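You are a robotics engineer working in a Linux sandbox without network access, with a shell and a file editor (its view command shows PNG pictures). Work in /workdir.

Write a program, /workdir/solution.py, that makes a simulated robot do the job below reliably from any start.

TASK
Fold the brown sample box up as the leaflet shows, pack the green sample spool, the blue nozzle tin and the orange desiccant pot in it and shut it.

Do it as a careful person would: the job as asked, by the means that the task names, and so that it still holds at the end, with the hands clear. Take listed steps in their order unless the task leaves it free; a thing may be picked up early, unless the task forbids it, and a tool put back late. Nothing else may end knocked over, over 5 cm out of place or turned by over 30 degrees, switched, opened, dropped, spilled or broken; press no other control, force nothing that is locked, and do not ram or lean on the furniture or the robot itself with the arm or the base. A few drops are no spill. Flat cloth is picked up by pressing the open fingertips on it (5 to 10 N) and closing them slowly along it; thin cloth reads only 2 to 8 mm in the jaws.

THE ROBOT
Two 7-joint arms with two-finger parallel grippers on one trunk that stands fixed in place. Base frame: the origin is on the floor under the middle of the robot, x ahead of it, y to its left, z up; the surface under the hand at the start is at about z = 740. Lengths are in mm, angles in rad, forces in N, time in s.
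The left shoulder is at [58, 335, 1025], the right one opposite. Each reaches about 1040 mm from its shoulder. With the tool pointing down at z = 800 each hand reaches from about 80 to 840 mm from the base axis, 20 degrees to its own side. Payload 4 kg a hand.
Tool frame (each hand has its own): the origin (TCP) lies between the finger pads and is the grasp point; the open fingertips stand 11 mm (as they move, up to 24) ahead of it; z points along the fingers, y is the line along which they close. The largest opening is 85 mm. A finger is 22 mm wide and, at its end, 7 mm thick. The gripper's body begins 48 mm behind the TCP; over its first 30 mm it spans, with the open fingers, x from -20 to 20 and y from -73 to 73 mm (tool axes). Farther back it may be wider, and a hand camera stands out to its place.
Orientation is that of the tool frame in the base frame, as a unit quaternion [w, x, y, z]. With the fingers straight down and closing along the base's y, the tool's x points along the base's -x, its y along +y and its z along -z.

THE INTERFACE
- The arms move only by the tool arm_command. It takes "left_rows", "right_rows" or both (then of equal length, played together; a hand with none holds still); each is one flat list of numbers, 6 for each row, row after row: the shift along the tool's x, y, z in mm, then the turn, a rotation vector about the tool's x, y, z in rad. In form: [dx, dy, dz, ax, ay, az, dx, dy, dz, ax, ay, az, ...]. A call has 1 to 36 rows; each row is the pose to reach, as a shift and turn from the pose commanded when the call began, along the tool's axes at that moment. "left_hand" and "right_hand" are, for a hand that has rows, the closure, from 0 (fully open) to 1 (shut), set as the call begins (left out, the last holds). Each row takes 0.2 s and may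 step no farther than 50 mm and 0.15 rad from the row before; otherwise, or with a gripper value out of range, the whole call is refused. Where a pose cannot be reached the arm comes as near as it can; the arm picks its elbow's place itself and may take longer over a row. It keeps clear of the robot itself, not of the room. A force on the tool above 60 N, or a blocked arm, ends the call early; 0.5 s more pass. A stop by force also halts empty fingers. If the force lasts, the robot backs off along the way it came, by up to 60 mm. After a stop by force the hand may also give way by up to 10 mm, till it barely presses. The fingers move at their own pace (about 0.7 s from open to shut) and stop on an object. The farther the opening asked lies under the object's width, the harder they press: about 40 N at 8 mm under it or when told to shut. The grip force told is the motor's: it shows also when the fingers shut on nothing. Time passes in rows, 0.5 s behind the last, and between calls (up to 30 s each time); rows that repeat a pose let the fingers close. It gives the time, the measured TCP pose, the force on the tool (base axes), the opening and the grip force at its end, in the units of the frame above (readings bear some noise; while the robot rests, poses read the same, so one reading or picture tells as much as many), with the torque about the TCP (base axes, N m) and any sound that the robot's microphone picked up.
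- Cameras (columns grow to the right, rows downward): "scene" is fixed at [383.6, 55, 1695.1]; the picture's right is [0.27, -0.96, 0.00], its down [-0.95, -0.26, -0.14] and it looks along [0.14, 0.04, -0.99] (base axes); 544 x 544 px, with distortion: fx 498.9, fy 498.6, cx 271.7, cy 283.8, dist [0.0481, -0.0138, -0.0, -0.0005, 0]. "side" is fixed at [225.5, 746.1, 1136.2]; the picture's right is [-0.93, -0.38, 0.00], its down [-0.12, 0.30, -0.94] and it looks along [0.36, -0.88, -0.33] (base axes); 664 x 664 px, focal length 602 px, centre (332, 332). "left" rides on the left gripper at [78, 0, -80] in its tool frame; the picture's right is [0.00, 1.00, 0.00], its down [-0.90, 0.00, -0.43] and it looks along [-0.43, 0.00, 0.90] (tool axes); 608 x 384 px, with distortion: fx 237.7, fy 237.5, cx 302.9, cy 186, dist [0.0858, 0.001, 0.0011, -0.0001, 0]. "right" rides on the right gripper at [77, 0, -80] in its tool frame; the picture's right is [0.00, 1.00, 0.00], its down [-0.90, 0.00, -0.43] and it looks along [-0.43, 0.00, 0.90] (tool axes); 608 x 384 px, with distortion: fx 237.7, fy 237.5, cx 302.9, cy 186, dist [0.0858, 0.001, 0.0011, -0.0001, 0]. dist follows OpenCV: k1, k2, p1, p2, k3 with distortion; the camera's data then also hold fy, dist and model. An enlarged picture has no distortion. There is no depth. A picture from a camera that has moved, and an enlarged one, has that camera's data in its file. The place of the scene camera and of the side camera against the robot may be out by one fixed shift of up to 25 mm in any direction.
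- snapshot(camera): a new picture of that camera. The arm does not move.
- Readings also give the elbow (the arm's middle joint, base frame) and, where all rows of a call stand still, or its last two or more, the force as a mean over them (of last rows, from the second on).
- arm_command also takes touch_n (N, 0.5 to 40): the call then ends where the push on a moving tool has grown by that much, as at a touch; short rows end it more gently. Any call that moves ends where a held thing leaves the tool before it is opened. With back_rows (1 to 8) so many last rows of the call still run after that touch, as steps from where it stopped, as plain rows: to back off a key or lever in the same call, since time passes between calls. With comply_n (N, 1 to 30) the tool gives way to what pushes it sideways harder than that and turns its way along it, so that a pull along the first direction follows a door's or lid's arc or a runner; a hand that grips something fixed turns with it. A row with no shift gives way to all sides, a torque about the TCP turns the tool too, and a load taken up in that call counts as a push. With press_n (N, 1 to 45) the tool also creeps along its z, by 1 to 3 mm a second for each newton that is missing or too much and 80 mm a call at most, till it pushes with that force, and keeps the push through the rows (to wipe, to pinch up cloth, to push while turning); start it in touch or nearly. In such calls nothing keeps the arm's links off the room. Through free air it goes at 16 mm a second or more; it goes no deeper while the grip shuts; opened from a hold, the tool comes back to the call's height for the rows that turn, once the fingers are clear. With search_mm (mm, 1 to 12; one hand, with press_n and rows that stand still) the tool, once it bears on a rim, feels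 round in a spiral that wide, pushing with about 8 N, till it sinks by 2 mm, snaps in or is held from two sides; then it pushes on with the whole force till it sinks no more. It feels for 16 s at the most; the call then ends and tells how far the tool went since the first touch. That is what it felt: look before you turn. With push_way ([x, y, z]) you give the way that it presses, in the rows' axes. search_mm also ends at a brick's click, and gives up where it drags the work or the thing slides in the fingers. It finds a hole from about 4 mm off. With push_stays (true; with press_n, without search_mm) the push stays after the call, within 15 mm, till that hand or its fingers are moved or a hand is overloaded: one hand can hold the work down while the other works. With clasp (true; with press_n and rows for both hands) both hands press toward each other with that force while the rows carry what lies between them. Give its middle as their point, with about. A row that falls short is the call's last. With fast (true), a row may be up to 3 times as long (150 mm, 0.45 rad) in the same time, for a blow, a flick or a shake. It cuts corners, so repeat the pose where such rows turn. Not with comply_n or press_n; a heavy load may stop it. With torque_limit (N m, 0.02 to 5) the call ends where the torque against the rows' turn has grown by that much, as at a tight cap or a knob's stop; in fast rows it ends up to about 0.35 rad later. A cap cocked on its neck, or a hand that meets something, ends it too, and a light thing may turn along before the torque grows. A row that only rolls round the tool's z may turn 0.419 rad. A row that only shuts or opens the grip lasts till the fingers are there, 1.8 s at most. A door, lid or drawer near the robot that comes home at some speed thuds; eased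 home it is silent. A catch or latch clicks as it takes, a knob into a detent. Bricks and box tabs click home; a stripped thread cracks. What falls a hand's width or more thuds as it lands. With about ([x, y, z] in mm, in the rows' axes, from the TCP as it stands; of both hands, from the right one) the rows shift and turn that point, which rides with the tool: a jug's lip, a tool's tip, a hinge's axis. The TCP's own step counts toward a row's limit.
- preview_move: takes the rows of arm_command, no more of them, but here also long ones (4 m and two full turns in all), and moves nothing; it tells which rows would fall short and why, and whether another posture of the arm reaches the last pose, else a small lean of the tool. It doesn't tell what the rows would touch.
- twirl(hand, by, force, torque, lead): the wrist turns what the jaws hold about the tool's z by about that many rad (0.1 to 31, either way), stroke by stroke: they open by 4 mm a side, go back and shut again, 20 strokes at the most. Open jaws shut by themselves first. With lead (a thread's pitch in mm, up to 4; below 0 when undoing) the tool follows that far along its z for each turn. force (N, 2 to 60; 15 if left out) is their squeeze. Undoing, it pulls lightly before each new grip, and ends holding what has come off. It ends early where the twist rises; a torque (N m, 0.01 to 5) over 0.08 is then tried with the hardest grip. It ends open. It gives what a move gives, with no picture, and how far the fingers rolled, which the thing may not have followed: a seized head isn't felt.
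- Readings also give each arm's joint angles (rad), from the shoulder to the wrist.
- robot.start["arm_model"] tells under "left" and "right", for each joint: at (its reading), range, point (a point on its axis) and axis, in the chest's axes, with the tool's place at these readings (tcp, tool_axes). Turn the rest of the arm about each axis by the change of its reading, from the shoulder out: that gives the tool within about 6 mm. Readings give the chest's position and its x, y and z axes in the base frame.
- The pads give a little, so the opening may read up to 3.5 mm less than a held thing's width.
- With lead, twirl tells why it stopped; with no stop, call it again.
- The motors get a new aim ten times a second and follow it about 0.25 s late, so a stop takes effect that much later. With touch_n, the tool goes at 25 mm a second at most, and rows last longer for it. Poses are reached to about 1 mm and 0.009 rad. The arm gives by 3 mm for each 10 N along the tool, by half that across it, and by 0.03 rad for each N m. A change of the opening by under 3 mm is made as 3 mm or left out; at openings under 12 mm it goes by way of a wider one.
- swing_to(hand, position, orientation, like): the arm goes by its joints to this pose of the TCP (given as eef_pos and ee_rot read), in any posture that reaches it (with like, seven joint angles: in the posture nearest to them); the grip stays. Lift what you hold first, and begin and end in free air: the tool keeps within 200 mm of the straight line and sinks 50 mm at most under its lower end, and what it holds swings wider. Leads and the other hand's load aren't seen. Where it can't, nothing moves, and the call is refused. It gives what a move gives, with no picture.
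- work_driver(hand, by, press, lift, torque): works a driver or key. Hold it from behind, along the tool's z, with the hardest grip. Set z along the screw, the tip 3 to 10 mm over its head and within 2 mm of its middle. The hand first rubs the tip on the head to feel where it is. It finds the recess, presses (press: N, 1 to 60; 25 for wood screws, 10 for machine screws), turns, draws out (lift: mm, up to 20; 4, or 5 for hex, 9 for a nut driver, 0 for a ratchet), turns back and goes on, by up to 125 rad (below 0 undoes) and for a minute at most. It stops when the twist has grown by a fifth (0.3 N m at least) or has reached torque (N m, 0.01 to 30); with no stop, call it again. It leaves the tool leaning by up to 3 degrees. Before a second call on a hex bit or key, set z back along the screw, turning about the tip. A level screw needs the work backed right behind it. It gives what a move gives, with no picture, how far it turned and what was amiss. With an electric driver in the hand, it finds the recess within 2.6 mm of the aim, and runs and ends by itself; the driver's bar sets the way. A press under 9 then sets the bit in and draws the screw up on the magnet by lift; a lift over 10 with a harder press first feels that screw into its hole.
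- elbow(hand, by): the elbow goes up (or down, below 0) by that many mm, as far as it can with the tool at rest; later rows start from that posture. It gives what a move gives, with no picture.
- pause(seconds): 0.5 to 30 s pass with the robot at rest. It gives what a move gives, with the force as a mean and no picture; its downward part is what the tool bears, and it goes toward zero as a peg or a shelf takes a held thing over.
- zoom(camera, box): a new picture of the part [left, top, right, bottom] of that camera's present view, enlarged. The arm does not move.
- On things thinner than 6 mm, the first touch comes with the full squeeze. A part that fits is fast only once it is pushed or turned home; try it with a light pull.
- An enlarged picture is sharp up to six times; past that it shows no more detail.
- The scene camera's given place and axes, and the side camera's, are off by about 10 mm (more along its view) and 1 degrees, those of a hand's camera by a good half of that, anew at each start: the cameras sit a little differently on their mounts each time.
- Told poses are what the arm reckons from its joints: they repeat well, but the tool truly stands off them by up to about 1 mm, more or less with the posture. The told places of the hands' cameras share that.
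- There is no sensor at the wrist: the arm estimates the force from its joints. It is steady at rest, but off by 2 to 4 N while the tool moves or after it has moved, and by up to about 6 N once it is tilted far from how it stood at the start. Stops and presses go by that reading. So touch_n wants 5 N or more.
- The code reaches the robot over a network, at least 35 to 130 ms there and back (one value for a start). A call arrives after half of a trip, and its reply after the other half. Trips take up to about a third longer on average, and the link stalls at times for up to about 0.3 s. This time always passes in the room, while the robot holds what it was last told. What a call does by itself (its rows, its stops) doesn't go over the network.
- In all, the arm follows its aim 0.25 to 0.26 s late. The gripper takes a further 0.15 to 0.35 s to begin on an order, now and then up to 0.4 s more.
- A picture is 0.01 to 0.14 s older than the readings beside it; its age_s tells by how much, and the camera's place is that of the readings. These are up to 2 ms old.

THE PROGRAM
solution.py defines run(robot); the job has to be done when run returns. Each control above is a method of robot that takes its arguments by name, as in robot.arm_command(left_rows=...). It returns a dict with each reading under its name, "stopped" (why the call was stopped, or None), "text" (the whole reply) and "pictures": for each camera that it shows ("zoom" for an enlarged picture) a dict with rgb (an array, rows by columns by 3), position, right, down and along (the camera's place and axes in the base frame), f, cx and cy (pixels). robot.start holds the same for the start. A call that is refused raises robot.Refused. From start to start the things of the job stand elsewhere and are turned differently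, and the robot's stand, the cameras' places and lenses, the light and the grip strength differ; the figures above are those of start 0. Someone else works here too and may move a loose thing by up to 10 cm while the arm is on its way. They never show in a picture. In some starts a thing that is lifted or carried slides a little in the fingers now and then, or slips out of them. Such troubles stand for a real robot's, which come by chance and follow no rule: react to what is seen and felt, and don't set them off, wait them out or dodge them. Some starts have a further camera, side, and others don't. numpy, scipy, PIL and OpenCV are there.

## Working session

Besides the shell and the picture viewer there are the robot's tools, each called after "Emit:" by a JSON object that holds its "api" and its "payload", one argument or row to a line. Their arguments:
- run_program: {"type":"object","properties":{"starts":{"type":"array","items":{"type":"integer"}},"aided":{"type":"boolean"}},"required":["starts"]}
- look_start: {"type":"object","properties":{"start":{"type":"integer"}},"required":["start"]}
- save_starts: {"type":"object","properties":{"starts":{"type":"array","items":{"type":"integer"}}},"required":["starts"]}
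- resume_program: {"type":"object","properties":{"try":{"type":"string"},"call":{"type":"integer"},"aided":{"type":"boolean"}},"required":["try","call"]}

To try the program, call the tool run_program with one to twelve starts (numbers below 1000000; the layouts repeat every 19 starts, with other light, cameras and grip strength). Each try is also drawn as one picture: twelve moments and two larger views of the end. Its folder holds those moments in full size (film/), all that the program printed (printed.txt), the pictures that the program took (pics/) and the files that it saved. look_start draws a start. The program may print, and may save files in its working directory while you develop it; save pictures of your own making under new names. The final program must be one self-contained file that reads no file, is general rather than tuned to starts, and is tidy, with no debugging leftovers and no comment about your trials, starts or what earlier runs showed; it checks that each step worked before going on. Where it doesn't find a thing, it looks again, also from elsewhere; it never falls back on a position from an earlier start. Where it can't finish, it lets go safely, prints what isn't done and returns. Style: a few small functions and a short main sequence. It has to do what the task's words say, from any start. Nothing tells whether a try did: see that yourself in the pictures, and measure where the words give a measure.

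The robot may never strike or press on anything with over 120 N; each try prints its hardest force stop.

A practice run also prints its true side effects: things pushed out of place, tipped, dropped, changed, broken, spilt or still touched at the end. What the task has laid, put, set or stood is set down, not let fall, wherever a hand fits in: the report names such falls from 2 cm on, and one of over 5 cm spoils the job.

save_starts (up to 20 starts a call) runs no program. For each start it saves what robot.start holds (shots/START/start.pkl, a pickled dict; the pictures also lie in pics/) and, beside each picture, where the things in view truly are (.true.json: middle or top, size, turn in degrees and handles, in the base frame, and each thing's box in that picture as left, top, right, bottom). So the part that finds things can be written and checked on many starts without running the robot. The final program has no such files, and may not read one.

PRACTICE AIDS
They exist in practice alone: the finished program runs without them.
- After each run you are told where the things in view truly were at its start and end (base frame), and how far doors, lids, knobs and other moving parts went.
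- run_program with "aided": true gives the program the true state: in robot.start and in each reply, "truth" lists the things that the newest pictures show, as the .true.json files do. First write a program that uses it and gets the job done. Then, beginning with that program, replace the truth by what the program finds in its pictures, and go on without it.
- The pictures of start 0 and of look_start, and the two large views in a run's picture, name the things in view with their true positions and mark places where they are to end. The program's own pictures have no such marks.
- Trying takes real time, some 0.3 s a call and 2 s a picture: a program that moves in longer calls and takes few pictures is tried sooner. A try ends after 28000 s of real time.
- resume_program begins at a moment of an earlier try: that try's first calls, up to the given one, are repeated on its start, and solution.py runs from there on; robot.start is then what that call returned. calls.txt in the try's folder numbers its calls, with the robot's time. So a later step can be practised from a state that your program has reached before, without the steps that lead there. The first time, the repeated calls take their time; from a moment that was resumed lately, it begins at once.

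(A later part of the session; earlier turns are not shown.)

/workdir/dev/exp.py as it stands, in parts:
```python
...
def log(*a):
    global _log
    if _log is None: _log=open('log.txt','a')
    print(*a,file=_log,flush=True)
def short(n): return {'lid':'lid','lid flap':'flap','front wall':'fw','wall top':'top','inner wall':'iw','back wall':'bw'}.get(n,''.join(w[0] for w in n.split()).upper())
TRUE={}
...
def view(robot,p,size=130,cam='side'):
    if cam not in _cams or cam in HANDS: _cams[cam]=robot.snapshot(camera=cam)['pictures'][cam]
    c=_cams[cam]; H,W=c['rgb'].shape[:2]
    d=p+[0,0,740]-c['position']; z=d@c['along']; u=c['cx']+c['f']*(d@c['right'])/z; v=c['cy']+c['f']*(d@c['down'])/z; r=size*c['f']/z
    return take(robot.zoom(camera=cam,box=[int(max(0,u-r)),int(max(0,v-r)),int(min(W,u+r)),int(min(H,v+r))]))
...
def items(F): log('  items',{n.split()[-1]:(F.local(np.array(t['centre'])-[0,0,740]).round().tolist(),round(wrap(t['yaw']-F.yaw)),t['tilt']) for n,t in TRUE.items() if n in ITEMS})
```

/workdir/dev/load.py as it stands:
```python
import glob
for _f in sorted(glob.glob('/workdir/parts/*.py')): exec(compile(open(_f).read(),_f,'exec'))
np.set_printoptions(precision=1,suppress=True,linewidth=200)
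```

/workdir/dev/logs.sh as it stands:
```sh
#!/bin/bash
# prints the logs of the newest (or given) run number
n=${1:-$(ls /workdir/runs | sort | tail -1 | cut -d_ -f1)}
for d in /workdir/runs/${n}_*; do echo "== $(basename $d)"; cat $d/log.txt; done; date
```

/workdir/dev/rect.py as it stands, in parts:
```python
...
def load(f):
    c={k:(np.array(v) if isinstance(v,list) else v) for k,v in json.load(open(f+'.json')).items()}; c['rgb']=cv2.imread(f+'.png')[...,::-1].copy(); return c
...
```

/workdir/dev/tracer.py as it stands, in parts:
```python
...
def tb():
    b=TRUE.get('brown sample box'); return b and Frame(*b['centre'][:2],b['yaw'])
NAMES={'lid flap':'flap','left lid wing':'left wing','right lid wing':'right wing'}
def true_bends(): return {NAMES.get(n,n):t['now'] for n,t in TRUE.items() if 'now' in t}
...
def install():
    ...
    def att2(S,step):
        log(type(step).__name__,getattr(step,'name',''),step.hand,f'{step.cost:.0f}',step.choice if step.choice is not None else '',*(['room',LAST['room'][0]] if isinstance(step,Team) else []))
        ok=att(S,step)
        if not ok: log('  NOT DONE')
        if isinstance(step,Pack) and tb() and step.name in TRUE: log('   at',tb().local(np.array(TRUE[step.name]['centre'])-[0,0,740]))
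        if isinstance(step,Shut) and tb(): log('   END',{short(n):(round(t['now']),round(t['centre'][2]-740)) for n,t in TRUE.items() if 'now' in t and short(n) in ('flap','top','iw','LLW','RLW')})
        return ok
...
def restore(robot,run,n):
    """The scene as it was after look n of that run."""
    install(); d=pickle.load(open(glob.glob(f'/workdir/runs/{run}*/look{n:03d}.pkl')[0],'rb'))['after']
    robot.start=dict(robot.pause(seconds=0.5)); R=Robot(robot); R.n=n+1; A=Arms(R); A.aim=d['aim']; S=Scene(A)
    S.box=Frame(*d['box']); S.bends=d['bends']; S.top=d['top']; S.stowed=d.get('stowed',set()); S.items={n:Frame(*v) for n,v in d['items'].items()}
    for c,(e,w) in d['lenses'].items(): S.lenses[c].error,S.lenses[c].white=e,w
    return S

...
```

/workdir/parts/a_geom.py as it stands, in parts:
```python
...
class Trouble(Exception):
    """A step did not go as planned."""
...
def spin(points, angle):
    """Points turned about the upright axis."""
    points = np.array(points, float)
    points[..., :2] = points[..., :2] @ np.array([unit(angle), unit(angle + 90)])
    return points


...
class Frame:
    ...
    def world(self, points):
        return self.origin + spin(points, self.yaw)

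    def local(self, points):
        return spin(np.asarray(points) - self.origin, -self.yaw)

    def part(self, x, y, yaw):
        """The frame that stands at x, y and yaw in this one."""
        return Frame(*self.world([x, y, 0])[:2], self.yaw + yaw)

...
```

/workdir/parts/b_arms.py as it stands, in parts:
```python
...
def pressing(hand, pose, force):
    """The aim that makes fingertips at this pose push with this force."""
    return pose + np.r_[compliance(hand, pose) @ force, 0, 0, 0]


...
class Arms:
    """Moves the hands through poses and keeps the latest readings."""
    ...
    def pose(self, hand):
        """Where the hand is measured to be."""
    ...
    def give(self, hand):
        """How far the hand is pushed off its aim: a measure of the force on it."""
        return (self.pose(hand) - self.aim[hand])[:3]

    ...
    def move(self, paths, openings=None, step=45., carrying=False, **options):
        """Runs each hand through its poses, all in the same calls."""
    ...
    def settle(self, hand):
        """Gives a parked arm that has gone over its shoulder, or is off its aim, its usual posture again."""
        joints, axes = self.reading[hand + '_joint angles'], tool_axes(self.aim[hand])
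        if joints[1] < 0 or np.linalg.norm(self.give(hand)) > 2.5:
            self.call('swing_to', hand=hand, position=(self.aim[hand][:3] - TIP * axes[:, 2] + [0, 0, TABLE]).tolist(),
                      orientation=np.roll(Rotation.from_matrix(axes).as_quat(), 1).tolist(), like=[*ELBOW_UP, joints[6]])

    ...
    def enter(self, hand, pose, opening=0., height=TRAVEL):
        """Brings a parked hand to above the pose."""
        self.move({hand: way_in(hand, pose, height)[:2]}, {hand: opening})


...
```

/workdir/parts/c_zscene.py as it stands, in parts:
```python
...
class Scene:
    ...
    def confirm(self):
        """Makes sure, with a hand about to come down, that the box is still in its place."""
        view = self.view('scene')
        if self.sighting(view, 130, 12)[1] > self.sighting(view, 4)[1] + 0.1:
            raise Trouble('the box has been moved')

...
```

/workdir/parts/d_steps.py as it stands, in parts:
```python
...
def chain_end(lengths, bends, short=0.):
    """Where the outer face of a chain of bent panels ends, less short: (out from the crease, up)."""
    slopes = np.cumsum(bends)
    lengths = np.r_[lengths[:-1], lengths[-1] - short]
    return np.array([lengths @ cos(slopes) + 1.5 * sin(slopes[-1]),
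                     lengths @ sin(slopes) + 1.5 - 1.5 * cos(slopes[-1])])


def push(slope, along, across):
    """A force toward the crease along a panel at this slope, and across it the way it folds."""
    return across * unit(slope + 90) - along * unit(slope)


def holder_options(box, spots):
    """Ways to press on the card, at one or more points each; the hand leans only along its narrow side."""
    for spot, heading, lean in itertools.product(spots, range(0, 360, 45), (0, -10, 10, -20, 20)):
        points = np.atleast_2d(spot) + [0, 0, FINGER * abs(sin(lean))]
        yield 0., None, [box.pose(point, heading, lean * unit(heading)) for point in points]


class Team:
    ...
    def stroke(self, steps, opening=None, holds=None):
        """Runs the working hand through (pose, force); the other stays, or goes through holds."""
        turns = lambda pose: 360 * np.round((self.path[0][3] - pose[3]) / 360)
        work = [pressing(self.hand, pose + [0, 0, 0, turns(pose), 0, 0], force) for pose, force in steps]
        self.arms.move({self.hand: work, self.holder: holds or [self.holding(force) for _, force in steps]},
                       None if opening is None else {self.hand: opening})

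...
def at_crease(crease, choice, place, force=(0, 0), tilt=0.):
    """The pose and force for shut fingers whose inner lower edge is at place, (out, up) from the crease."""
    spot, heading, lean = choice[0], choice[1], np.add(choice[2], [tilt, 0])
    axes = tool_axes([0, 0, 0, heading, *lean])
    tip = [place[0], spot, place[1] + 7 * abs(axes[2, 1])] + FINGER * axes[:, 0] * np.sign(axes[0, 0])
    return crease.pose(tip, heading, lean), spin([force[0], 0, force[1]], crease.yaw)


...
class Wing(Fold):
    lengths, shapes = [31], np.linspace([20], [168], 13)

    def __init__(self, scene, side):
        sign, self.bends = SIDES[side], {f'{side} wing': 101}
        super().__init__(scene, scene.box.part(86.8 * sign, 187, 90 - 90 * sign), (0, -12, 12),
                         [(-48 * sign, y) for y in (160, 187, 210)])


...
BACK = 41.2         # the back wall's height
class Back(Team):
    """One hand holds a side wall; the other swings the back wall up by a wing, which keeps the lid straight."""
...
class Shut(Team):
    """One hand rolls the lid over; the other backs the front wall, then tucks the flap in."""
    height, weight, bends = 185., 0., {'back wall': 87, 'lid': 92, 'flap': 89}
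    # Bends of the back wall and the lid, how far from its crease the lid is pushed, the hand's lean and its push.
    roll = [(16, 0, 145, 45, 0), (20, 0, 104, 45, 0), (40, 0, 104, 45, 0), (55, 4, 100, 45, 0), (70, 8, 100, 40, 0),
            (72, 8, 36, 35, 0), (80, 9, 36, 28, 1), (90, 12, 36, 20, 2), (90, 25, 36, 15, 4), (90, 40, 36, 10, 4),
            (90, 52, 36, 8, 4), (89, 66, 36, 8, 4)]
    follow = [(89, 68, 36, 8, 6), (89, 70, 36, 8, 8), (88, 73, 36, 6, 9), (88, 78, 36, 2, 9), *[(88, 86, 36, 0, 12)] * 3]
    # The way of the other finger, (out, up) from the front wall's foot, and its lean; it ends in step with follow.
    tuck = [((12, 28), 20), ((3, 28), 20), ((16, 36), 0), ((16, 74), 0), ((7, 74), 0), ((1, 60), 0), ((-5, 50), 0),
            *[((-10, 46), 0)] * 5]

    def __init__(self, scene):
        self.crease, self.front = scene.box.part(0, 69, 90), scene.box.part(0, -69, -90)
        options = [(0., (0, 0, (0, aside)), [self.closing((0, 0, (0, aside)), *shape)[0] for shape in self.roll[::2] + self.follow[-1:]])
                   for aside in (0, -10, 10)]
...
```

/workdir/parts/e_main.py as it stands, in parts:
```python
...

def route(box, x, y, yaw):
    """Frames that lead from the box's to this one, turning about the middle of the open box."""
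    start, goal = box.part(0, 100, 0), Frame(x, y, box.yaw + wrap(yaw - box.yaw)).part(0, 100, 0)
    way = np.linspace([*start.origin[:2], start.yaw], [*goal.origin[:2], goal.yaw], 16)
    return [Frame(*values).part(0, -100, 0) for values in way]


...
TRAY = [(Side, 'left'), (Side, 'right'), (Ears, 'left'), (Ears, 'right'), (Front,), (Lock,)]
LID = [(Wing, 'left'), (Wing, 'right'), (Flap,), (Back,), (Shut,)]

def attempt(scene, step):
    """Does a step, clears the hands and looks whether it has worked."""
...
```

```bash
cd /workdir; python3 - <<'P'
s=open('parts/d_steps.py').read()
i=s.index("    follow = [(89, 68")
s=s[:i]+'''    press = [(88, 78, 36, 0, 9), *[(88, 86, 36, 0, 12)] * 3]
    # The way of the other finger, (out, up) from the front wall's foot, its lean and its push.
    tuck = [((12, 28), 20, 0), ((3, 28), 20, 0), ((16, 36), 0, 0), ((16, 62), 0, 0), ((7, 62), 0, 0), ((0, 54), 0, 3),
            ((-5, 49), 0, 4), ((-10.5, 46), 0, 5)]

    def __init__(self, scene):
        self.crease, self.front = scene.box.part(0, 69, 90), scene.box.part(0, -69, -90)
        choices = [(0, 0, (0, aside)) for aside in (0, -10, 10)]
        options = [(0., choice, [self.closing(choice, *shape)[0] for shape in self.roll[::2] + self.press[-1:]]) for choice in choices]
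        holds = [(0., None, [at_crease(self.front, choice, place, tilt=lean)[0] for place, lean, _ in self.tuck]) for choice in choices]
        super().__init__(scene, options, holds)

    def closing(self, choice, wall, lid, reach, tilt, force):
        return at_crease(self.crease, choice, chain_end([BACK, reach], [wall, lid]), push(wall + lid, 0, force), tilt)

    def close(self, shapes):
        self.stroke([self.closing(self.choice, *shape) for shape in shapes])

    def work(self):
        way = [pressing(self.holder, pose, spin([-force, 0, 0], self.front.yaw)) for pose, (*_, force) in zip(self.later, self.tuck[1:])]
        self.spot = way[0]
        self.close(self.roll)
        self.scene.bends.update({'back wall': 46, 'lid': 38})       # where the lid would spring back to
        self.arms.move({self.holder: way[1:]})
        self.spot = way[-1]
        self.close(self.press)
        passed = self.arms.pose(self.hand)[2] < self.closing(self.choice, *self.press[-1])[0][2] + 1
        if not passed:
            self.close(self.roll[-1:])
        self.arms.move({self.holder: way[3::-1]})
        self.spot = way[0]
        if not passed:
            raise Trouble('the flap does not go in')
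        self.close([(90, 60, 40, 8, 0), (90, 78, 100, 8, 0), (90, 86, 100, 8, 2), *[(90, 88, 102, 8, 3)] * 3])
        self.height = TRAVEL

    def done(self):
        return super().done() and not self.scene.in_sight
'''
open('parts/d_steps.py','w').write(s)
P
cat > dev/shutspy.py <<'P'
from tracer import *
def spy_shut(S,cam='side'):
    A=S.arms; R=A.robot
    def lk(tag=''):
        new=view(R.r,S.box.world((0,-20,60)),130,cam); B=true_bends(); b=tb()
        log(f'    t{R.clock:.0f}',tag,' '.join(f"{short(n)}={B[n]:.0f}"+('' if n in {NAMES.get(k,k) for k in new} else '?') for n in ['back wall','lid','flap'] if n in B),*[f'{h[0]} {spin(A.give(h),-S.box.yaw)} at{S.box.local(A.pose(h)[:3])[1:]}' for h in HANDS],S.box.local(b.origin)[:2])
    close=Shut.close
    def c2(T,shapes):
        if shapes is T.press:
            lk('tucked')
            if getattr(S,'split',0): close(T,shapes[:1]); lk(shapes[0]); shapes=shapes[1:]
        close(T,shapes); lk(shapes[-1])
    Shut.close=c2
P
cat > solution.py <<'P'
import sys; sys.path.insert(0,'/workdir/dev')
from shutspy import *
def run(robot):
    S=restore(robot,'089_start16',361); A=S.arms; S.split=1
    A.settle('right'); Arms.settle=lambda *a:0
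    spy_shut(S); T=Shut(S); log(T.spot,T.closing(T.choice,*T.press[-1])[0])
    load.attempt(S,T)
P
cat runs/097_start16/log.txt | head -20; cat runs/096_start16/log.txt | head -20;  cat runs/095_start16/log.txt | head -20; cat dev/exp.py
```

```text
   ! #363 swing right [-0.   0.1  0.3  2.1 -0.   0.9 -1.7] t655
[ 467.3 -125.6   25.4  -89.3   -9.7  -20.1] [465.2  11.5  49.1  90.7  10.    0.1]
Shut  left 44 (0, 0, (0, -10)) room 12
    t669 (89, 66, 36, 8, 4) bw=90 lid=69 F=60 l [-0.7 -1.2 -1.6] z55.3 r [-0.2  0.2  0.1] z25.6 [0.2 0.3]
    t671 (89, 66, 36, 8, 4) bw=90 lid=70 F=60 l [-0.7 -1.  -1.9] z55.0 r [-0.3  0.  -0.2] z75.1 [0.2 0.3]
    t672 (88, 73, 36, 6, 9) bw=87 lid=78 F=82 l [0.4 2.6 0.9] z51.7 r [ 0.4 -6.5  5.6] z53.4 [0.2 1.3]
    t674 (88, 86, 36, 0, 12) bw=87 lid=78 F=82 l [ 1.3  2.4 11.2] z52.4 r [ 0.5 -6.3  5.5] z53.3 [0.2 1.3]
    t675 (89, 66, 36, 8, 4) bw=90 lid=70 F=60 l [-1.4 -0.2 -2.3] z54.6 r [-0.6  0.5  0.5] z37.7 [0.2 0.3]
    t676 (89, 66, 36, 8, 4) bw=90 lid=70 F=60 l [-1.4 -0.1 -2.6] z54.3 r [0.6 0.3 0.5] z75.7 [0.2 0.3]
    t677 (88, 73, 36, 6, 9) bw=85 lid=80 F=78 l [0.6 4.  0.9] z51.7 r [ 1.9 -8.9 10. ] z57.8 [1.3 3.3]
    t679 (88, 86, 36, 0, 12) bw=85 lid=80 F=78 l [ 1.   4.  10.9] z52.1 r [ 2.  -8.7  9.9] z57.7 [1.3 3.3]
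    t680 (89, 66, 36, 8, 4) bw=89 lid=72 F=60 l [-1.2  0.1 -2.4] z54.5 r [-0.1 -0.9 -0.1] z37.2 [1.3 2.3]
    t682 (89, 66, 36, 8, 4) bw=90 lid=72 F=60 l [-1.1 -0.2 -2.5] z54.4 r [ 0.4 -0.4 -0. ] z75.2 [1.3 2.3]
    t683 (88, 73, 36, 6, 9) bw=86 lid=88 F=42 l [-2.3 -0.4 -2. ] z48.8 r [ 1.2 -1.6  2.6] z50.4 [ 1.5 19.3]
    t684 (88, 86, 36, 0, 12) bw=87 lid=91 F=13 l [-0.6 -0.8  4.5] z45.7 r [ 0.5 -0.8  0.4] z48.2 [ 1.5 19.3]
    t688 (90, 88, 102, 8, 3) bw=91 lid=87 F=11 l [-0.5  0.9  2.9] z48.3 r [ 0.4 -0.6  0.1] z25.6 [ 2.5 18.3]
  look t696 #388 box [468.3 -14.9   1.3] err [0.3 1.1 0.3] F=30~70 LFE=90 LW=100 lid=52~47 top=82 fw=89 iw=97 RW=90 LS=90 RS=89 LBE=88 RBE=89 bw=51~53
  NOT DONE
   END {'flap': (30, 170), 'LLW': (100, 95), 'top': (82, 43), 'iw': (97, 23), 'RLW': (90, 30)}
Shut  left 35 (0, 0, (0, 10)) room 20
   ! #364 right j2 now -0.51 [-2.4 -0.5 -2.3  1.8 -0.8  1.2 -1.2] [467.5, -126.4, 947.3] [200.1, -175.0, 1390.0]
    t657 before bw=44 lid=33 F=60 LW=101 RW=90? LBE=88 l [ 0.2 -1.2 -2.9] r [ 2.5  2.4 13.9] [1.2 0.3]
    t660 (70, 8, 100, 40, 0) bw=51 lid=35 F=60 LW=101 RW=90 LBE=88 l [-0.8 -1.6 -2.3] r [ 2.6  2.4 13.9] [1.2 0.3]
    t662 (90, 12, 36, 20, 2) bw=76 lid=43 F=60 LW=101 RW=90 LBE=89 l [-0.5 -0.6 -2.3] r [ 2.8  1.3 13.8] [1.2 0.3]
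    t663 (90, 40, 36, 10, 4) bw=87 lid=52 F=60 LW=101 RW=90 LBE=89 l [-1.1 -0.1 -2.4] r [ 2.6  1.4 13.8] [1.2 0.3]
    t664 (89, 66, 36, 8, 4) bw=90 lid=69 F=60 LW=101 RW=90 LBE=90 l [-0.8 -1.3 -1.8] r [ 2.6  2.4 13.7] [1.2 0.3]
    t667 before bw=89 lid=76 F=85 LW=101 RW=90 LBE=89 l [-0.8 -0.3 -2.8] r [ 1.3 -1.   2. ] [2.3 9.3]
    t669 (88, 78, 36, 0, 9) bw=91 lid=74 F=88 LW=101 RW=90 LBE=90 l [ 0.3 -0.9  6. ] r [ 1.8 -2.   0.9] [2.3 9.3]
    t670 (88, 86, 36, 0, 12) bw=91 lid=74 F=88 LW=101 RW=90 LBE=90 l [ 0.9 -1.2 12.6] r [ 1.8 -1.4  1. ] [2.3 9.3]
    t672 before bw=91 lid=85 F=41 LW=101 RW=90 LBE=90 l [ 0.9 -2.7  4.6] r [ 0.9 -1.9 -0.8] [2.3 9.3]
    t673 (90, 60, 40, 8, 0) bw=88 lid=72 F=48 LW=101 RW=90 LBE=89 l [-1.3 -1.1 -3.2] r [ 0.9  0.8 -0.1] [ 2.4 10.3]
    t675 (90, 90, 102, 8, 3) bw=88 lid=92 F=-40 LW=101 RW=90 LBE=89? l [0.6 0.6 2.8] r [ 0.5 -0.4 -0.4] [ 2.2 -1.7]
  look t682 #383 box [467.3 -11.7   1.1] err [-0.  19.3 -0.9] F=-6~89 LFE=90 LW=101 lid=50~92 top=80 fw=89 iw=99 RW=90 RS=89 LS=90 LBE=89 RBE=89 bw=88~87 RFE=90  tin off [  2.5 -20.3] pool off [ 4.5 -5.3]
   END {'flap': (-6, 175), 'LLW': (101, 96), 'top': (80, 43), 'iw': (99, 24), 'RLW': (90, 27)}
   ! #363 swing left [-0.1  0.1  0.1  2.1 -0.   0.9 -1. ] t649
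   ! #363 right j2 now -0.30 [-2.4 -0.3 -1.8  2.1 -0.3  1.  -1.3] [349.8, -399.8, 947.8] [146.0, -230.9, 1425.1]
   ! #364 swing right [-0.   0.1  0.2  2.1 -0.   0.9 -1.7] t656
   ! #364 right j2 now 0.10 [-0.   0.1  0.2  2.1 -0.   0.9 -1.7] [350.7, -399.5, 949.2] [103.9, -338.1, 1443.1]
Shut  left 35 (0, 0, (0, 10)) room 20
    t665 before bw=44 lid=33 F=60 LW=101 LBE=88 l [-0.3 -0.4 -0.3] r [-0.1  1.4 13.7] [ 0.2 -0.7]
    t668 (70, 8, 100, 40, 0) bw=50 lid=35 F=60 LW=101 RW=90 LBE=88 l [-0.4  0.3 -1.2] r [ 0.2  1.6 13.8] [ 0.2 -0.7]
    t671 (90, 12, 36, 20, 2) bw=74 lid=43 F=60 LW=101 RW=90 LBE=88 l [-0.7  0.5 -0.8] r [ 0.4  1.1 13.8] [ 0.2 -0.7]
    t672 (90, 40, 36, 10, 4) bw=84 lid=52 F=60 LW=101 RW=90 LBE=89 l [-0.8  0.2  0.2] r [ 0.5  0.3 13.7] [ 0.2 -0.7]
    t673 (89, 66, 36, 8, 4) bw=89 lid=66 F=60 LW=101 RW=90 LBE=90 l [-0.3 -0.9  0.7] r [ 0.5  1.3 13.8] [ 0.2 -0.7]
    t676 before bw=85 lid=75 F=96 LW=101 RW=90 LBE=89 l [-0.4  0.3 -0.5] r [0.6 0.2 0.5] [0.3 2.3]
    t677 (88, 78, 36, 0, 9) bw=86 lid=82 F=96 LW=101 RW=90 LBE=89 l [ 0.5 -0.3  3.1] r [-0.1 -0.9 -0.9] [0.3 3.3]
    t678 (88, 86, 36, 0, 12) bw=86 lid=88 F=89 LW=100 RW=90 LBE=89 l [ 1.1 -1.6  5. ] r [-0.1 -1.  -0.5] [0.3 3.3]
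    t680 before bw=87 lid=92 F=87 LW=100 RW=90 LBE=89 l [ 0.8 -2.   2.6] r [-0.1 -0.2  0.3] [0.3 3.3]
    t681 (90, 60, 40, 8, 0) bw=87 lid=92 F=87 LW=100 RW=90 LBE=89 l [-0.2 -0.2 -1.1] r [0.1 0.1 0.4] [0.3 3.3]
    t682 (90, 90, 102, 8, 3) bw=87 lid=95 F=85 LW=100 RW=90 LBE=89? l [0.1 0.  0.4] r [ 0.1 -0.   0.4] [0.3 3.3]
  look t690 #385 box [463.5 -30.6   0.9] err [-2.5  0.5 -0.1] F=84~89 LFE=90 LW=100 lid=95~92 top=80 fw=89 iw=99 RFE=90 RS=89 LS=90 LBE=89 RBE=89 bw=87~87 RW=90
   END {'flap': (84, 21), 'LLW': (100, 25), 'top': (80, 43), 'iw': (99, 24), 'RLW': (90, 25)}
from load import *
import pickle
_log=None
def log(*a):
    global _log
    if _log is None: _log=open('log.txt','a')
    print(*a,file=_log,flush=True)
def short(n): return {'lid':'lid','lid flap':'flap','front wall':'fw','wall top':'top','inner wall':'iw','back wall':'bw'}.get(n,''.join(w[0] for w in n.split()).upper())
TRUE={}
def take(rep):
    new={t['name'].replace('brown sample box ',''):t for t in rep.get('truth',[]) or []}
    TRUE.update(new); return new
def truth(robot,tag='',cam='scene'):
    new=take(robot.snapshot(camera=cam)); b=TRUE['brown sample box']
    log(tag,'BOX',b['centre'],b['yaw'],b['tilt'],' '.join(f"{short(n)}={t['now']:.0f}" for n,t in sorted(new.items()) if abs(t.get('now',0))>0.5))
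    return Frame(b['centre'][0],b['centre'][1],b['yaw'])
def resume(robot):
    robot.start=dict(robot.pause(seconds=0.5)); return Arms(robot)
def say(A,F,*hs,tag=''):
    for h in hs: log(f"  {tag} t{A.reading['clock']:.0f} {h[0]} tip",F.local(A.pose(h)[:3]),'give',spin(A.give(h),-F.yaw),'F',spin(A.reading[h+'_contact_force'],-F.yaw),'w',A.opening(h))
_cams={}
def view(robot,p,size=130,cam='side'):
    if cam not in _cams or cam in HANDS: _cams[cam]=robot.snapshot(camera=cam)['pictures'][cam]
    c=_cams[cam]; H,W=c['rgb'].shape[:2]
    d=p+[0,0,740]-c['position']; z=d@c['along']; u=c['cx']+c['f']*(d@c['right'])/z; v=c['cy']+c['f']*(d@c['down'])/z; r=size*c['f']/z
    return take(robot.zoom(camera=cam,box=[int(max(0,u-r)),int(max(0,v-r)),int(min(W,u+r)),int(min(H,v+r))]))
class Aided:
    """Stands in for the vision."""
    def __init__(s,robot): s.robot=robot; take(robot.start); s.look()
    def look(s,tag=''):
        s.box=truth(s.robot,tag); return s.box
    def item(s,name):
        t=TRUE[name]; return Frame(*t['centre'][:2],t['yaw'])
    def obstacles(s,but=None):
        return np.array([[*t['centre'][:2],t['centre'][2]-740,np.hypot(*t['size'][:2])/2*(0.75 if 'tin' not in n else 1)] for n,t in TRUE.items() if n in ITEMS and n!=but]+[[0,0,-999,1]])

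def spy(A):
    """Logs stops and sounds."""
    call=A.call
    def c(control,**k):
        r=call(control,**k)
        h=re.findall('heard:.*',r['text'])
        if r['stopped'] or h or 'short by' in r['text']: log(f"  t{r['clock']:.0f}",(r['stopped'] or '')[:70],h,re.findall('.*short by.*',r['text']))
        return r
    A.call=c; return A
def items(F): log('  items',{n.split()[-1]:(F.local(np.array(t['centre'])-[0,0,740]).round().tolist(),round(wrap(t['yaw']-F.yaw)),t['tilt']) for n,t in TRUE.items() if n in ITEMS})
```

Emit:
{"api": "resume_program", "payload": {
  "try": "089_start16",
  "call": 361,
  "aided": true
}}

```text
start 16: the program ran to its end; ended at 685 s after 25 calls; force stops 0; side effects: none; picture: runs/098_start16/film.png
truly, at the start (base frame, mm): brown sample box middle [452.0, -24.0, 741.0], turned 71.0 degrees; green sample spool middle [558.0, 200.0, 752.0], turned -115.0 degrees; brown sample box inside top [450.0, -23.0, 743.0], turned 71.0 degrees; blue nozzle tin middle [317.0, -205.0, 750.0], turned -99.0 degrees; orange desiccant pot middle [594.0, -218.0, 754.0], turned -19.0 degrees; brown sample box right side middle [489.0, 82.0, 741.0], turned to 0.0 degrees (shut 90.0, open 0.0); brown sample box right front ear middle [575.0, 52.0, 741.0], turned to -0.0 degrees (shut 90.0, open 0.0); brown sample box right back ear middle [405.0, 112.0, 741.0], turned to 0.0 degrees (shut 90.0, open 0.0); brown sample box front wall middle [537.0, -53.0, 741.0], turned to -0.0 degrees (shut 90.0, open 0.0); brown sample box left front ear middle [501.0, -160.0, 741.0], turned to -0.0 degrees (shut 90.0, open 0.0); brown sample box wall top middle [559.0, -61.0, 741.0], turned to -0.0 degrees (shut 90.0, open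 0.0); brown sample box back wall middle [367.0, 6.0, 741.0], turned to -0.0 degrees (shut 90.0, open 0.0); brown sample box inner wall middle [581.0, -69.0, 741.0], turned to -0.0 degrees (shut 90.0, open 0.0); brown sample box right lid wing middle [319.0, 132.0, 741.0], turned to 0.0 degrees (shut 90.0, open 0.0); brown sample box left side middle [415.0, -129.0, 741.0], turned to 0.0 degrees (shut 90.0, open 0.0); brown sample box lid middle [288.0, 34.0, 741.0], turned to -0.0 degrees (shut 90.0, open 0.0)
truly, at the end (base frame, mm): brown sample box middle [465.0, -34.0, 741.0], turned 1.0 degrees; brown sample box inside top [465.0, -32.0, 743.0], turned 1.0 degrees; yellow cloth middle [512.0, 529.0, 758.0], its own corners [[441.0, 600.0, 743.0], [511.0, 522.0, 743.0], [637.0, 484.0, 743.0], [444.0, 516.0, 743.0]], 25% lying open; planet carrier middle [569.0, -546.0, 758.0], turned -81.0 degrees; brown sample box left front ear middle [400.0, -101.0, 762.0], turned to 89.5 degrees (shut 90.0, open 0.0); brown sample box wall top middle [466.0, -100.0, 783.0], turned to 80.0 degrees (shut 90.0, open 0.0); brown sample box front wall middle [466.0, -103.0, 762.0], turned to 89.4 degrees (shut 90.0, open 0.0); ring gear middle [529.0, -672.0, 754.0], turned -108.0 degrees; brown sample box inner wall middle [466.0, -96.0, 764.0], turned to 98.8 degrees (shut 90.0, open 0.0); brown sample box lid flap middle [466.0, -92.0, 762.0], turned to 84.5 degrees (shut 90.0, open 0.0); brown sample box left side middle [373.0, -36.0, 762.0], turned to 90.2 degrees (shut 90.0, open 0.0); brown sample box left lid wing middle [381.0, -31.0, 765.0], turned to 100.7 degrees (shut 90.0, open 0.0); brown sample box left back ear middle [395.0, 30.0, 762.0], turned to 89.3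 degrees (shut 90.0, open 0.0); brown sample box back wall middle [463.0, 36.0, 762.0], turned to 87.1 degrees (shut 90.0, open 0.0); brown sample box lid middle [465.0, -27.0, 780.0], turned to 95.0 degrees (shut 90.0, open 0.0); brown sample box right back ear middle [532.0, 33.0, 762.0], turned to 89.3 degrees (shut 90.0, open 0.0)
truly, parts that move: brown sample box right side turns from 90 (shut) to 0 (open) degrees: 0 at the start, 0 to 89.5 on the way, 89.5 at the end; brown sample box right front ear turns from 90 (shut) to 0 (open) degrees: -0 at the start, -0 to 89.5 on the way, 89.5 at the end; brown sample box right back ear turns from 90 (shut) to 0 (open) degrees: 0 at the start, 0 to 90.9 on the way, 89.3 at the end; brown sample box front wall turns from 90 (shut) to 0 (open) degrees: -0 at the start, -0 to 89.4 on the way, 89.4 at the end; brown sample box left front ear turns from 90 (shut) to 0 (open) degrees: -0 at the start, -0 to 89.5 on the way, 89.5 at the end; brown sample box wall top turns from 90 (shut) to 0 (open) degrees: -0 at the start, -0 to 80 on the way, 80 at the end; brown sample box back wall turns from 90 (shut) to 0 (open) degrees: -0 at the start, -0 to 90.6 on the way, 87.1 at the end; brown sample box inner wall turns from 90 (shut) to 0 (open) degrees: -0 at the start, -0 to 98.8 on the way, 98.8 at the end
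```

```bash
cd /workdir; dev/logs.sh
```

```text
== 098_start16
   ! #363 swing right [ 0.   0.1  0.3  2.1 -0.   0.9 -1.7] t655
[ 467.3 -125.6   25.4  -89.3   -9.7  -20.1] [465.2  11.5  49.1  90.7  10.    0.1]
Shut  left 44 (0, 0, (0, -10)) room 11
    t668 (89, 66, 36, 8, 4) bw=91 lid=69 F=60 l [-0.3 -1.4 -2.1] at[46.2 54.8] r [ 0.2 -0.  -0.6] at[-81.3  24.9] [-0.8  0.3]
    t671 tucked bw=89 lid=73 F=104 l [-0.2 -0.6 -3. ] at[47.  53.9] r [ 0.5 -0.4 -0.6] at[-66.3  47.2] [0.2 0.3]
    t672 (88, 78, 36, 0, 9) bw=88 lid=80 F=102 l [ 0.4 -0.   3. ] at[46.2 51.5] r [ 0.  -1.8 -1.5] at[-66.1  46.5] [0.2 0.3]
    t673 (88, 86, 36, 0, 12) bw=86 lid=89 F=89 l [ 1.2 -0.3  5.1] at[46.2 46.4] r [-0.5 -3.5 -2.2] at[-68.5  45.7] [0.2 0.3]
    t677 (90, 88, 102, 8, 3) bw=87 lid=95 F=85 l [-0.8 -1.  -2.7] at[-22.6  42.7] r [-0.2  0.3 -0.6] at[-82.   24.8] [-0.8  0.3]
  look t685 #380 box [465.1 -33.6   1.1] err [0.1 0.4 0.1] F=84~89 LFE=90 LW=101 lid=95~92 top=80 fw=89 iw=99 RW=90 LS=90 RS=89 LBE=89 RBE=89 bw=87~87 RFE=90
   END {'flap': (84, 22), 'LLW': (101, 25), 'top': (80, 43), 'iw': (99, 24), 'RLW': (90, 25)}
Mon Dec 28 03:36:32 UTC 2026
```

```bash
cd /workdir; tail -12 runs/089_start17/log.txt | cut -c1-200; cat dev/off.py; sed -i 's/lengths, shapes = \[31\], np.linspace(\[20\], \[168\], 13)/lengths, shapes = [31], np.linspace([20], [157], 13)/; s/{f.{side} wing.: 101}/{f'"'"'{side} wing'"'"': 94}/' parts/d_steps.py; grep -n "wing'" parts/d_steps.py; grep -n "157" parts/d_steps.py
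```

```text
Wing  left 13 (0, 0, (0, 0)) room 28
  look t512 #263 box [490.3 -39.7   0.6] err [ 0.3  0.3 -0.4] RW=102~101
Flap  left 12 (0, 0, (0, 0)) room 26
  look t553 #284 box [491.3 -41.2   0.8] err [ 0.3 -1.2 -0.2] F=60~59
   preview 2 (30, 'left', array([403., 130.,  18., -89.,  -1.,  42.]), array([583., -68.,  24.,  91.,   1., -35.])) left hand would fall short: row 10, 11, 12, 13, 14, 15, 16, 17, 18, 19, 20, 21, 22, 
   preview 1 (30, 'left', array([403., 130.,  18., -89.,  -1.,  42.]), array([583., -68.,  24.,  91.,   1., -35.])) left hand would fall short: row 5, 6, 7, 8, 9, 10, 11, 12, 13, 14, 15, 16, 17, 18, 1
Back  left 35 (85.5, 0) room 30
  look t592 #306 box [491.6 -40.9   0.6] err [ 0.6 -0.9 -0.4] bw=-0~40 LW=88
Shut  left 35 (0, 0, (0, 10)) room 20
  look t624 #323 box [489.5 -41.3   1.1] err [-0.5 -0.3  0.1] LBE=89 bw=45~87 lid=95~92 F=84~89  pot off [-4.7  1.8]
   END {'top': (82, 43), 'iw': (97, 23), 'LLW': (88, 25), 'RLW': (102, 86), 'flap': (84, 21)}
  ! The box is folded, packed and shut.
from replay import *
CLOTH={}
def layout(j):
    T=true_things(j); S=Scene(None); b=T['brown sample box']; S.box=Frame(*b['centre'][:2],b['yaw'])
    S.items={n:Frame(*T[n]['centre'][:2],T[n]['yaw']) for n in ITEMS}
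    S.top=np.array(TOPS[j%19],float).reshape(2,2); return S
def measure(j):
    out=[]
    for k in (j,j+19):
        s=pickle.load(open(f'/workdir/shots/{k}/start.pkl','rb')); T=true_things(j); L=Lens(); v=View(s['pictures']['scene'],L)
        b=T['brown sample box']; H=Frame(*b['centre'][:2],b['yaw'])
        F,_=match(v,brown,list(folded({}).values()),H.origin,50,H.yaw+np.arange(-2,3)); L.error[3:]=v.camera()[1]@(H.origin-F.origin)
        out.append(v)
    return out
TOPS=[(f,r,b,r+588) for f,r,b in [(310,-260,805),(310,-260,802),(408,-210,902),(408,-260,927),(458,-310,952),(358,-310,855),(258,-210,758),(408,-310,935),(310,-360,805),(258,-160,712),(258,-260,760),(358,-260,860),(408,-210,895),(358,-160,864),(358,-260,850),(408,-260,875),(258,-260,743),(408,-160,925),(358,-210,840)]]
def costs(S,steps):
    o=[]
    for k,*a in steps:
        try: t=k(S,*a); o.append(f'{t.hand[0]}{t.cost:.0f}')
        except Trouble as e: o.append('X'+str(e)[3])
    return o
290:        sign, self.bends = SIDES[side], {f'{side} wing': 94}
287:    lengths, shapes = [31], np.linspace([20], [157], 13)
```

```bash
cd /workdir; sed -i 's/((-10.5, 46), 0, 5)/((-10.5, 45), 0, 5)/' parts/d_steps.py
cat > dev/shuttest.py <<'P'
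from shutspy import *
def test(robot,dy=0,dzw=0,dzh=0,dx=0,run='089_start17',n=306):
    S=restore(robot,run,n); A=S.arms; S.bends.update(Back.bends); S.split=0
    S.box=S.box.part(dx,dy,0)
    cl=Shut.closing
    Shut.closing=lambda T,*a:(lambda p,f:(p+[0,0,dzw,0,0,0],f))(*cl(T,*a))
    spy_shut(S); T=Shut(S); T.later=[p+[0,0,dzh,0,0,0] for p in T.later]; log('offsets',dy,dzw,dzh,dx)
    load.attempt(S,T)
P
cat > solution.py <<'P'
import sys; sys.path.insert(0,'/workdir/dev')
from shuttest import *
def run(robot): test(robot,dy=-2.5,dzw=0,dzh=1.5)
P
```

```text
(no output)
```

Emit:
{"api": "resume_program", "payload": {
  "try": "089_start17",
  "call": 306,
  "aided": true
}}

```text
start 17: the program ran to its end; ended at 624 s after 23 calls; force stops 0; side effects: none; picture: runs/099_start17/film.png
truly, at the start (base frame, mm): brown sample box middle [584.0, 142.0, 741.0], turned -89.0 degrees; green sample spool middle [589.0, 333.0, 752.0], turned 142.0 degrees; brown sample box inside top [586.0, 142.0, 743.0], turned -89.0 degrees; blue nozzle tin middle [570.0, -69.0, 750.0], turned 164.0 degrees; orange desiccant pot middle [666.0, -74.0, 754.0], turned -5.0 degrees; brown sample box left front ear middle [491.0, 252.0, 741.0], turned to -0.0 degrees (shut 90.0, open 0.0); brown sample box left side middle [582.0, 254.0, 741.0], turned to 0.0 degrees (shut 90.0, open 0.0); brown sample box wall top middle [470.0, 140.0, 741.0], turned to -0.0 degrees (shut 90.0, open 0.0); brown sample box front wall middle [494.0, 140.0, 741.0], turned to -0.0 degrees (shut 90.0, open 0.0); brown sample box inner wall middle [447.0, 140.0, 741.0], turned to 0.0 degrees (shut 90.0, open 0.0); brown sample box left back ear middle [672.0, 255.0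, 741.0], turned to 0.0 degrees (shut 90.0, open 0.0); brown sample box right front ear middle [494.0, 29.0, 741.0], turned to -0.0 degrees (shut 90.0, open 0.0); brown sample box right side middle [586.0, 30.0, 741.0], turned to 0.0 degrees (shut 90.0, open 0.0); brown sample box back wall middle [674.0, 143.0, 741.0], turned to -0.0 degrees (shut 90.0, open 0.0); brown sample box left lid wing middle [759.0, 247.0, 741.0], turned to 0.0 degrees (shut 90.0, open 0.0); brown sample box right back ear middle [675.0, 31.0, 741.0], turned to 0.0 degrees (shut 90.0, open 0.0)
truly, at the end (base frame, mm): brown sample box middle [491.0, -31.0, 741.0], turned 0.0 degrees; green sample spool middle [446.0, -21.0, 755.0], turned -143.0 degrees; brown sample box inside top [491.0, -30.0, 743.0], turned 0.0 degrees; blue nozzle tin middle [504.0, -23.0, 753.0], turned -90.0 degrees; orange desiccant pot middle [552.0, -23.0, 757.0], turned 84.0 degrees; brown sample box left front ear middle [426.0, -98.0, 762.0], turned to 89.5 degrees (shut 90.0, open 0.0); brown sample box wall top middle [492.0, -98.0, 783.0], turned to 81.7 degrees (shut 90.0, open 0.0); brown sample box left lid wing middle [403.0, 46.0, 839.0], turned to 88.5 degrees (shut 90.0, open 0.0); brown sample box front wall middle [492.0, -101.0, 762.0], turned to 89.3 degrees (shut 90.0, open 0.0); brown sample box lid middle [490.0, 62.0, 837.0], turned to 42.1 degrees (shut 90.0, open 0.0); brown sample box lid flap middle [490.0, 45.0, 908.0], turned to 61.4 degrees (shut 90.0, open 0.0); brown sample box inner wall middle [492.0, -94.0, 763.0], turned to 97.2 degrees (shut 90.0, open 0.0); ring gear middle [679.0, -572.0, 754.0], turned -108.0 degrees; brown sample box right front ear middle [557.0, -97.0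, 762.0], turned to 89.5 degrees (shut 90.0, open 0.0); brown sample box left side middle [399.0, -32.0, 762.0], turned to 89.5 degrees (shut 90.0, open 0.0); brown sample box left back ear middle [422.0, 35.0, 762.0], turned to 86.2 degrees (shut 90.0, open 0.0)
truly, parts that move: brown sample box left front ear turns from 90 (shut) to 0 (open) degrees: -0 at the start, -50.1 to 145 on the way, 89.5 at the end; brown sample box left side turns from 90 (shut) to 0 (open) degrees: 0 at the start, 0 to 152 on the way, 89.5 at the end; brown sample box wall top turns from 90 (shut) to 0 (open) degrees: -0 at the start, -0 to 98.1 on the way, 81.7 at the end; brown sample box front wall turns from 90 (shut) to 0 (open) degrees: -0 at the start, -0.1 to 90.7 on the way, 89.3 at the end; brown sample box inner wall turns from 90 (shut) to 0 (open) degrees: 0 at the start, 0 to 108.1 on the way, 97.2 at the end; brown sample box left back ear turns from 90 (shut) to 0 (open) degrees: 0 at the start, -50 to 142.5 on the way, 86.2 at the end; brown sample box right front ear turns from 90 (shut) to 0 (open) degrees: -0 at the start, -54.1 to 145.9 on the way, 89.5 at the end; brown sample box right side turns from 90 (shut) to 0 (open) degrees: 0 at the start, 0 to 153.2 on the way, 89.9 at the end
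```

```bash
cd /workdir; dev/logs.sh
```

```text
== 099_start17
offsets -2.5 0 1.5 0
Shut  left 44 (0, 0, (0, -10)) room 11
    t609 (89, 66, 36, 8, 4) bw=91 lid=62 F=60 l [ 0.3 -1.3  1.8] at[46.3 58.5] r [ 0.2 -1.9 -1.3] at[-83.1  25.7] [-0.6 -2.6]
    t611 tucked bw=89 lid=64 F=106 l [ 0.2 -1.   1.2] at[46.6 57.9] r [-0.4 -0.4 -0.9] at[-66.2  47.4] [-0.6 -2.6]
    t613 (88, 86, 36, 0, 12) bw=86 lid=82 F=102 l [2.2 0.7 9.5] at[47.2 50.4] r [-0.7 -3.1 -2.8] at[-67.9  45.6] [-0.6 -2.6]
    t614 (89, 66, 36, 8, 4) bw=85 lid=79 F=82 l [-0.8 -0.9 -0.1] at[46.6 56.7] r [-0.4  0.5 -1. ] at[-64.1  47.4] [-0.5 12.4]
  ! Shut: the flap does not go in
  look t623 #324 box [491.  -26.4  -0. ] err [-0.   4.6 -0. ] F=61~59 LW=88 lid=42~38 LFE=90 top=82 fw=89 iw=97 RW=102 RFE=90 LS=90 RS=90 LBE=86 RBE=89 bw=85~46
  NOT DONE
   END {'flap': (61, 168), 'LLW': (88, 99), 'top': (82, 43), 'iw': (97, 23), 'RLW': (102, 46)}
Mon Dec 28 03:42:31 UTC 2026
```

```bash
cd /workdir; python3 - <<'P'
s=open('parts/d_steps.py').read()
s=s.replace("press = [(88, 78, 36, 0, 9), *[(88, 86, 36, 0, 12)] * 3]","press = [(88, 78, 36, 0, 9), *[(88, 86, 36, 0, 13)] * 4, (88, 82, 36, 0, 7)]")
s=s.replace("tuck = [((12, 28), 20, 0), ((3, 28), 20, 0),","tuck = [((12, 28), 20, 0), ((0.5, 28), 20, 0),").replace("((-10.5, 45), 0, 5)","((-10, 45), 0, 5)")
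i=s.index("        passed = self.arms.pose(self.hand)[2] < self.closing"); j=s.index("    def done(self):\n        return super().done() and not")
s=s[:i]+'''        self.arms.move({self.holder: [way[4], way[1]]})
        self.spot = way[1]
        self.close(self.roll[-2:-1])

'''+s[j:]
open('parts/d_steps.py','w').write(s)
s=open('parts/e_main.py').read()
s=s.replace('''def route(box''','''class Seat(Solo):
    """Presses the front of the tucked lid down until it lies level."""
    level = False

    def __init__(self, scene):
        super().__init__(scene, holder_options(scene.box, [(0, -30, BACK + 3)]))

    def begin(self):
        self.arms.enter(self.hand, self.path[0])
        self.scene.confirm()

    def work(self):
        self.arms.move({self.hand: [pressing(self.hand, self.path[0], [0, 0, -3])] * 3}, step=15)
        self.level = self.arms.pose(self.hand)[2] < self.path[0][2] + 3

    def done(self):
        return self.level and not self.scene.in_sight


def route(box''').replace("(Back,), (Shut,)]","(Back,), (Shut,), (Seat,)]")
open('parts/e_main.py','w').write(s)
s=open('dev/shutspy.py').read()
s=s.replace("if getattr(S,'split',0): close(T,shapes[:1]); lk(shapes[0]); shapes=shapes[1:]","close(T,shapes[:-1]); lk(shapes[-2]); shapes=shapes[-1:]")
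open('dev/shutspy.py','w').write(s)
s=open('dev/shuttest.py').read()
s=s.replace("    load.attempt(S,T)","    load.attempt(S,T) and load.attempt(S,Seat(S))")
open('dev/shuttest.py','w').write(s)
s=open('dev/tracer.py').read()
s=s.replace("if isinstance(step,Shut) and tb(): log('   END',{short(n):(round(t['now']),round(t['centre'][2]-740)) for n,t in TRUE.items() if 'now' in t and short(n) in ('flap','top','iw','LLW','RLW')})","if isinstance(step,(Shut,Seat)) and tb(): log('   END',' '.join(f\"{short(n)}={t['now']:.0f}\"+(f\"@{t['centre'][2]-740:.0f}\" if short(n) in('flap','lid') else '') for n,t in TRUE.items() if 'now' in t and short(n) in ('flap','lid','bw','top','iw','LLW','RLW')))")
open('dev/tracer.py','w').write(s)
P
sed -n '/^class Shut/,$p' parts/d_steps.py; grep -n "END" dev/tracer.py | cut -c1-80
```

```text
class Shut(Team):
    """One hand rolls the lid over; the other backs the front wall, then tucks the flap in."""
    height, weight, bends = 185., 0., {'back wall': 87, 'lid': 92, 'flap': 89}
    # Bends of the back wall and the lid, how far from its crease the lid is pushed, the hand's lean and its push.
    roll = [(16, 0, 145, 45, 0), (20, 0, 104, 45, 0), (40, 0, 104, 45, 0), (55, 4, 100, 45, 0), (70, 8, 100, 40, 0),
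            (72, 8, 36, 35, 0), (80, 9, 36, 28, 1), (90, 12, 36, 20, 2), (90, 25, 36, 15, 4), (90, 40, 36, 10, 4),
            (90, 52, 36, 8, 4), (89, 66, 36, 8, 4)]
    press = [(88, 78, 36, 0, 9), *[(88, 86, 36, 0, 13)] * 4, (88, 82, 36, 0, 7)]
    # The way of the other finger, (out, up) from the front wall's foot, its lean and its push.
    tuck = [((12, 28), 20, 0), ((0.5, 28), 20, 0), ((16, 36), 0, 0), ((16, 62), 0, 0), ((7, 62), 0, 0), ((0, 54), 0, 3),
            ((-5, 49), 0, 4), ((-10, 45), 0, 5)]

    def __init__(self, scene):
        self.crease, self.front = scene.box.part(0, 69, 90), scene.box.part(0, -69, -90)
        choices = [(0, 0, (0, aside)) for aside in (0, -10, 10)]
        options = [(0., choice, [self.closing(choice, *shape)[0] for shape in self.roll[::2] + self.press[-1:]]) for choice in choices]
        holds = [(0., None, [at_crease(self.front, choice, place, tilt=lean)[0] for place, lean, _ in self.tuck]) for choice in choices]
        super().__init__(scene, options, holds)

    def closing(self, choice, wall, lid, reach, tilt, force):
        return at_crease(self.crease, choice, chain_end([BACK, reach], [wall, lid]), push(wall + lid, 0, force), tilt)

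    def close(self, shapes):
        self.stroke([self.closing(self.choice, *shape) for shape in shapes])

    def work(self):
        way = [pressing(self.holder, pose, spin([-force, 0, 0], self.front.yaw)) for pose, (*_, force) in zip(self.later, self.tuck[1:])]
        self.spot = way[0]
        self.close(self.roll)
        self.scene.bends.update({'back wall': 46, 'lid': 38})       # where the lid would spring back to
        self.arms.move({self.holder: way[1:]})
        self.spot = way[-1]
        self.close(self.press)
        self.arms.move({self.holder: [way[4], way[1]]})
        self.spot = way[1]
        self.close(self.roll[-2:-1])

    def done(self):
        return super().done() and not self.scene.in_sight
56:        if isinstance(step,(Shut,Seat)) and tb(): log('   END',' '.join(f"{sh
```

Emit:
{"api": "resume_program", "payload": {
  "try": "089_start17",
  "call": 306,
  "aided": true
}}

```text
start 17: the program ran to its end; ended at 634 s after 32 calls; force stops 0; side effects: none; picture: runs/100_start17/film.png
truly, at the start (base frame, mm): brown sample box middle [584.0, 142.0, 741.0], turned -89.0 degrees; green sample spool middle [589.0, 333.0, 752.0], turned 142.0 degrees; brown sample box inside top [586.0, 142.0, 743.0], turned -89.0 degrees; blue nozzle tin middle [570.0, -69.0, 750.0], turned 164.0 degrees; orange desiccant pot middle [666.0, -74.0, 754.0], turned -5.0 degrees; brown sample box left front ear middle [491.0, 252.0, 741.0], turned to -0.0 degrees (shut 90.0, open 0.0); brown sample box left side middle [582.0, 254.0, 741.0], turned to 0.0 degrees (shut 90.0, open 0.0); brown sample box wall top middle [470.0, 140.0, 741.0], turned to -0.0 degrees (shut 90.0, open 0.0); brown sample box front wall middle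 [494.0, 140.0, 741.0], turned to -0.0 degrees (shut 90.0, open 0.0); brown sample box inner wall middle [447.0, 140.0, 741.0], turned to 0.0 degrees (shut 90.0, open 0.0); brown sample box left back ear middle [672.0, 255.0, 741.0], turned to 0.0 degrees (shut 90.0, open 0.0); brown sample box right front ear middle [494.0, 29.0, 741.0], turned to -0.0 degrees (shut 90.0, open 0.0); brown sample box right side middle [586.0, 30.0, 741.0], turned to 0.0 degrees (shut 90.0, open 0.0); brown sample box back wall middle [674.0, 143.0, 741.0], turned to -0.0 degrees (shut 90.0, open 0.0); brown sample box left lid wing middle [759.0, 247.0, 741.0], turned to 0.0 degrees (shut 90.0, open 0.0); brown sample box right back ear middle [675.0, 31.0, 741.0], turned to 0.0 degrees (shut 90.0, open 0.0)
truly, at the end (base frame, mm): brown sample box middle [491.0, -46.0, 741.0], turned 0.0 degrees; brown sample box inside top [491.0, -44.0, 743.0], turned 0.0 degrees; brown sample box left front ear middle [425.0, -112.0, 762.0], turned to 89.5 degrees (shut 90.0, open 0.0); brown sample box wall top middle [491.0, -112.0, 783.0], turned to 81.8 degrees (shut 90.0, open 0.0); brown sample box front wall middle [491.0, -115.0, 762.0], turned to 89.3 degrees (shut 90.0, open 0.0); brown sample box inner wall middle [491.0, -108.0, 763.0], turned to 97.1 degrees (shut 90.0, open 0.0); brown sample box lid flap middle [491.0, -104.0, 763.0], turned to 85.3 degrees (shut 90.0, open 0.0); brown sample box left side middle [400.0, -46.0, 762.0], turned to 89.5 degrees (shut 90.0, open 0.0); brown sample box left lid wing middle [404.0, -41.0, 766.0], turned to 88.5 degrees (shut 90.0, open 0.0); ring gear middle [679.0, -572.0, 754.0], turned -108.0 degrees; brown sample box lid middle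 [491.0, -39.0, 781.0], turned to 94.2 degrees (shut 90.0, open 0.0); brown sample box left back ear middle [423.0, 20.0, 762.0], turned to 89.3 degrees (shut 90.0, open 0.0); yellow cloth middle [663.0, 629.0, 758.0], its own corners [[591.0, 699.0, 743.0], [661.0, 622.0, 743.0], [788.0, 584.0, 743.0], [594.0, 616.0, 743.0]], 25% lying open; brown sample box back wall middle [491.0, 24.0, 762.0], turned to 87.0 degrees (shut 90.0, open 0.0)
truly, parts that move: brown sample box left front ear turns from 90 (shut) to 0 (open) degrees: -0 at the start, -0 to 90 on the way, 89.5 at the end; brown sample box left side turns from 90 (shut) to 0 (open) degrees: 0 at the start, 0 to 89.6 on the way, 89.5 at the end; brown sample box wall top turns from 90 (shut) to 0 (open) degrees: -0 at the start, -0 to 81.8 on the way, 81.8 at the end; brown sample box front wall turns from 90 (shut) to 0 (open) degrees: -0 at the start, -0 to 90.6 on the way, 89.3 at the end; brown sample box inner wall turns from 90 (shut) to 0 (open) degrees: 0 at the start, 0 to 97.2 on the way, 97.1 at the end; brown sample box left back ear turns from 90 (shut) to 0 (open) degrees: 0 at the start, 0 to 90.7 on the way, 89.3 at the end; brown sample box right front ear turns from 90 (shut) to 0 (open) degrees: -0 at the start, -0 to -0 on the way, -0 at the end; brown sample box right side turns from 90 (shut) to 0 (open) degrees: 0 at the start, 0 to 89.9 on the way, 89.9 at the end
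```

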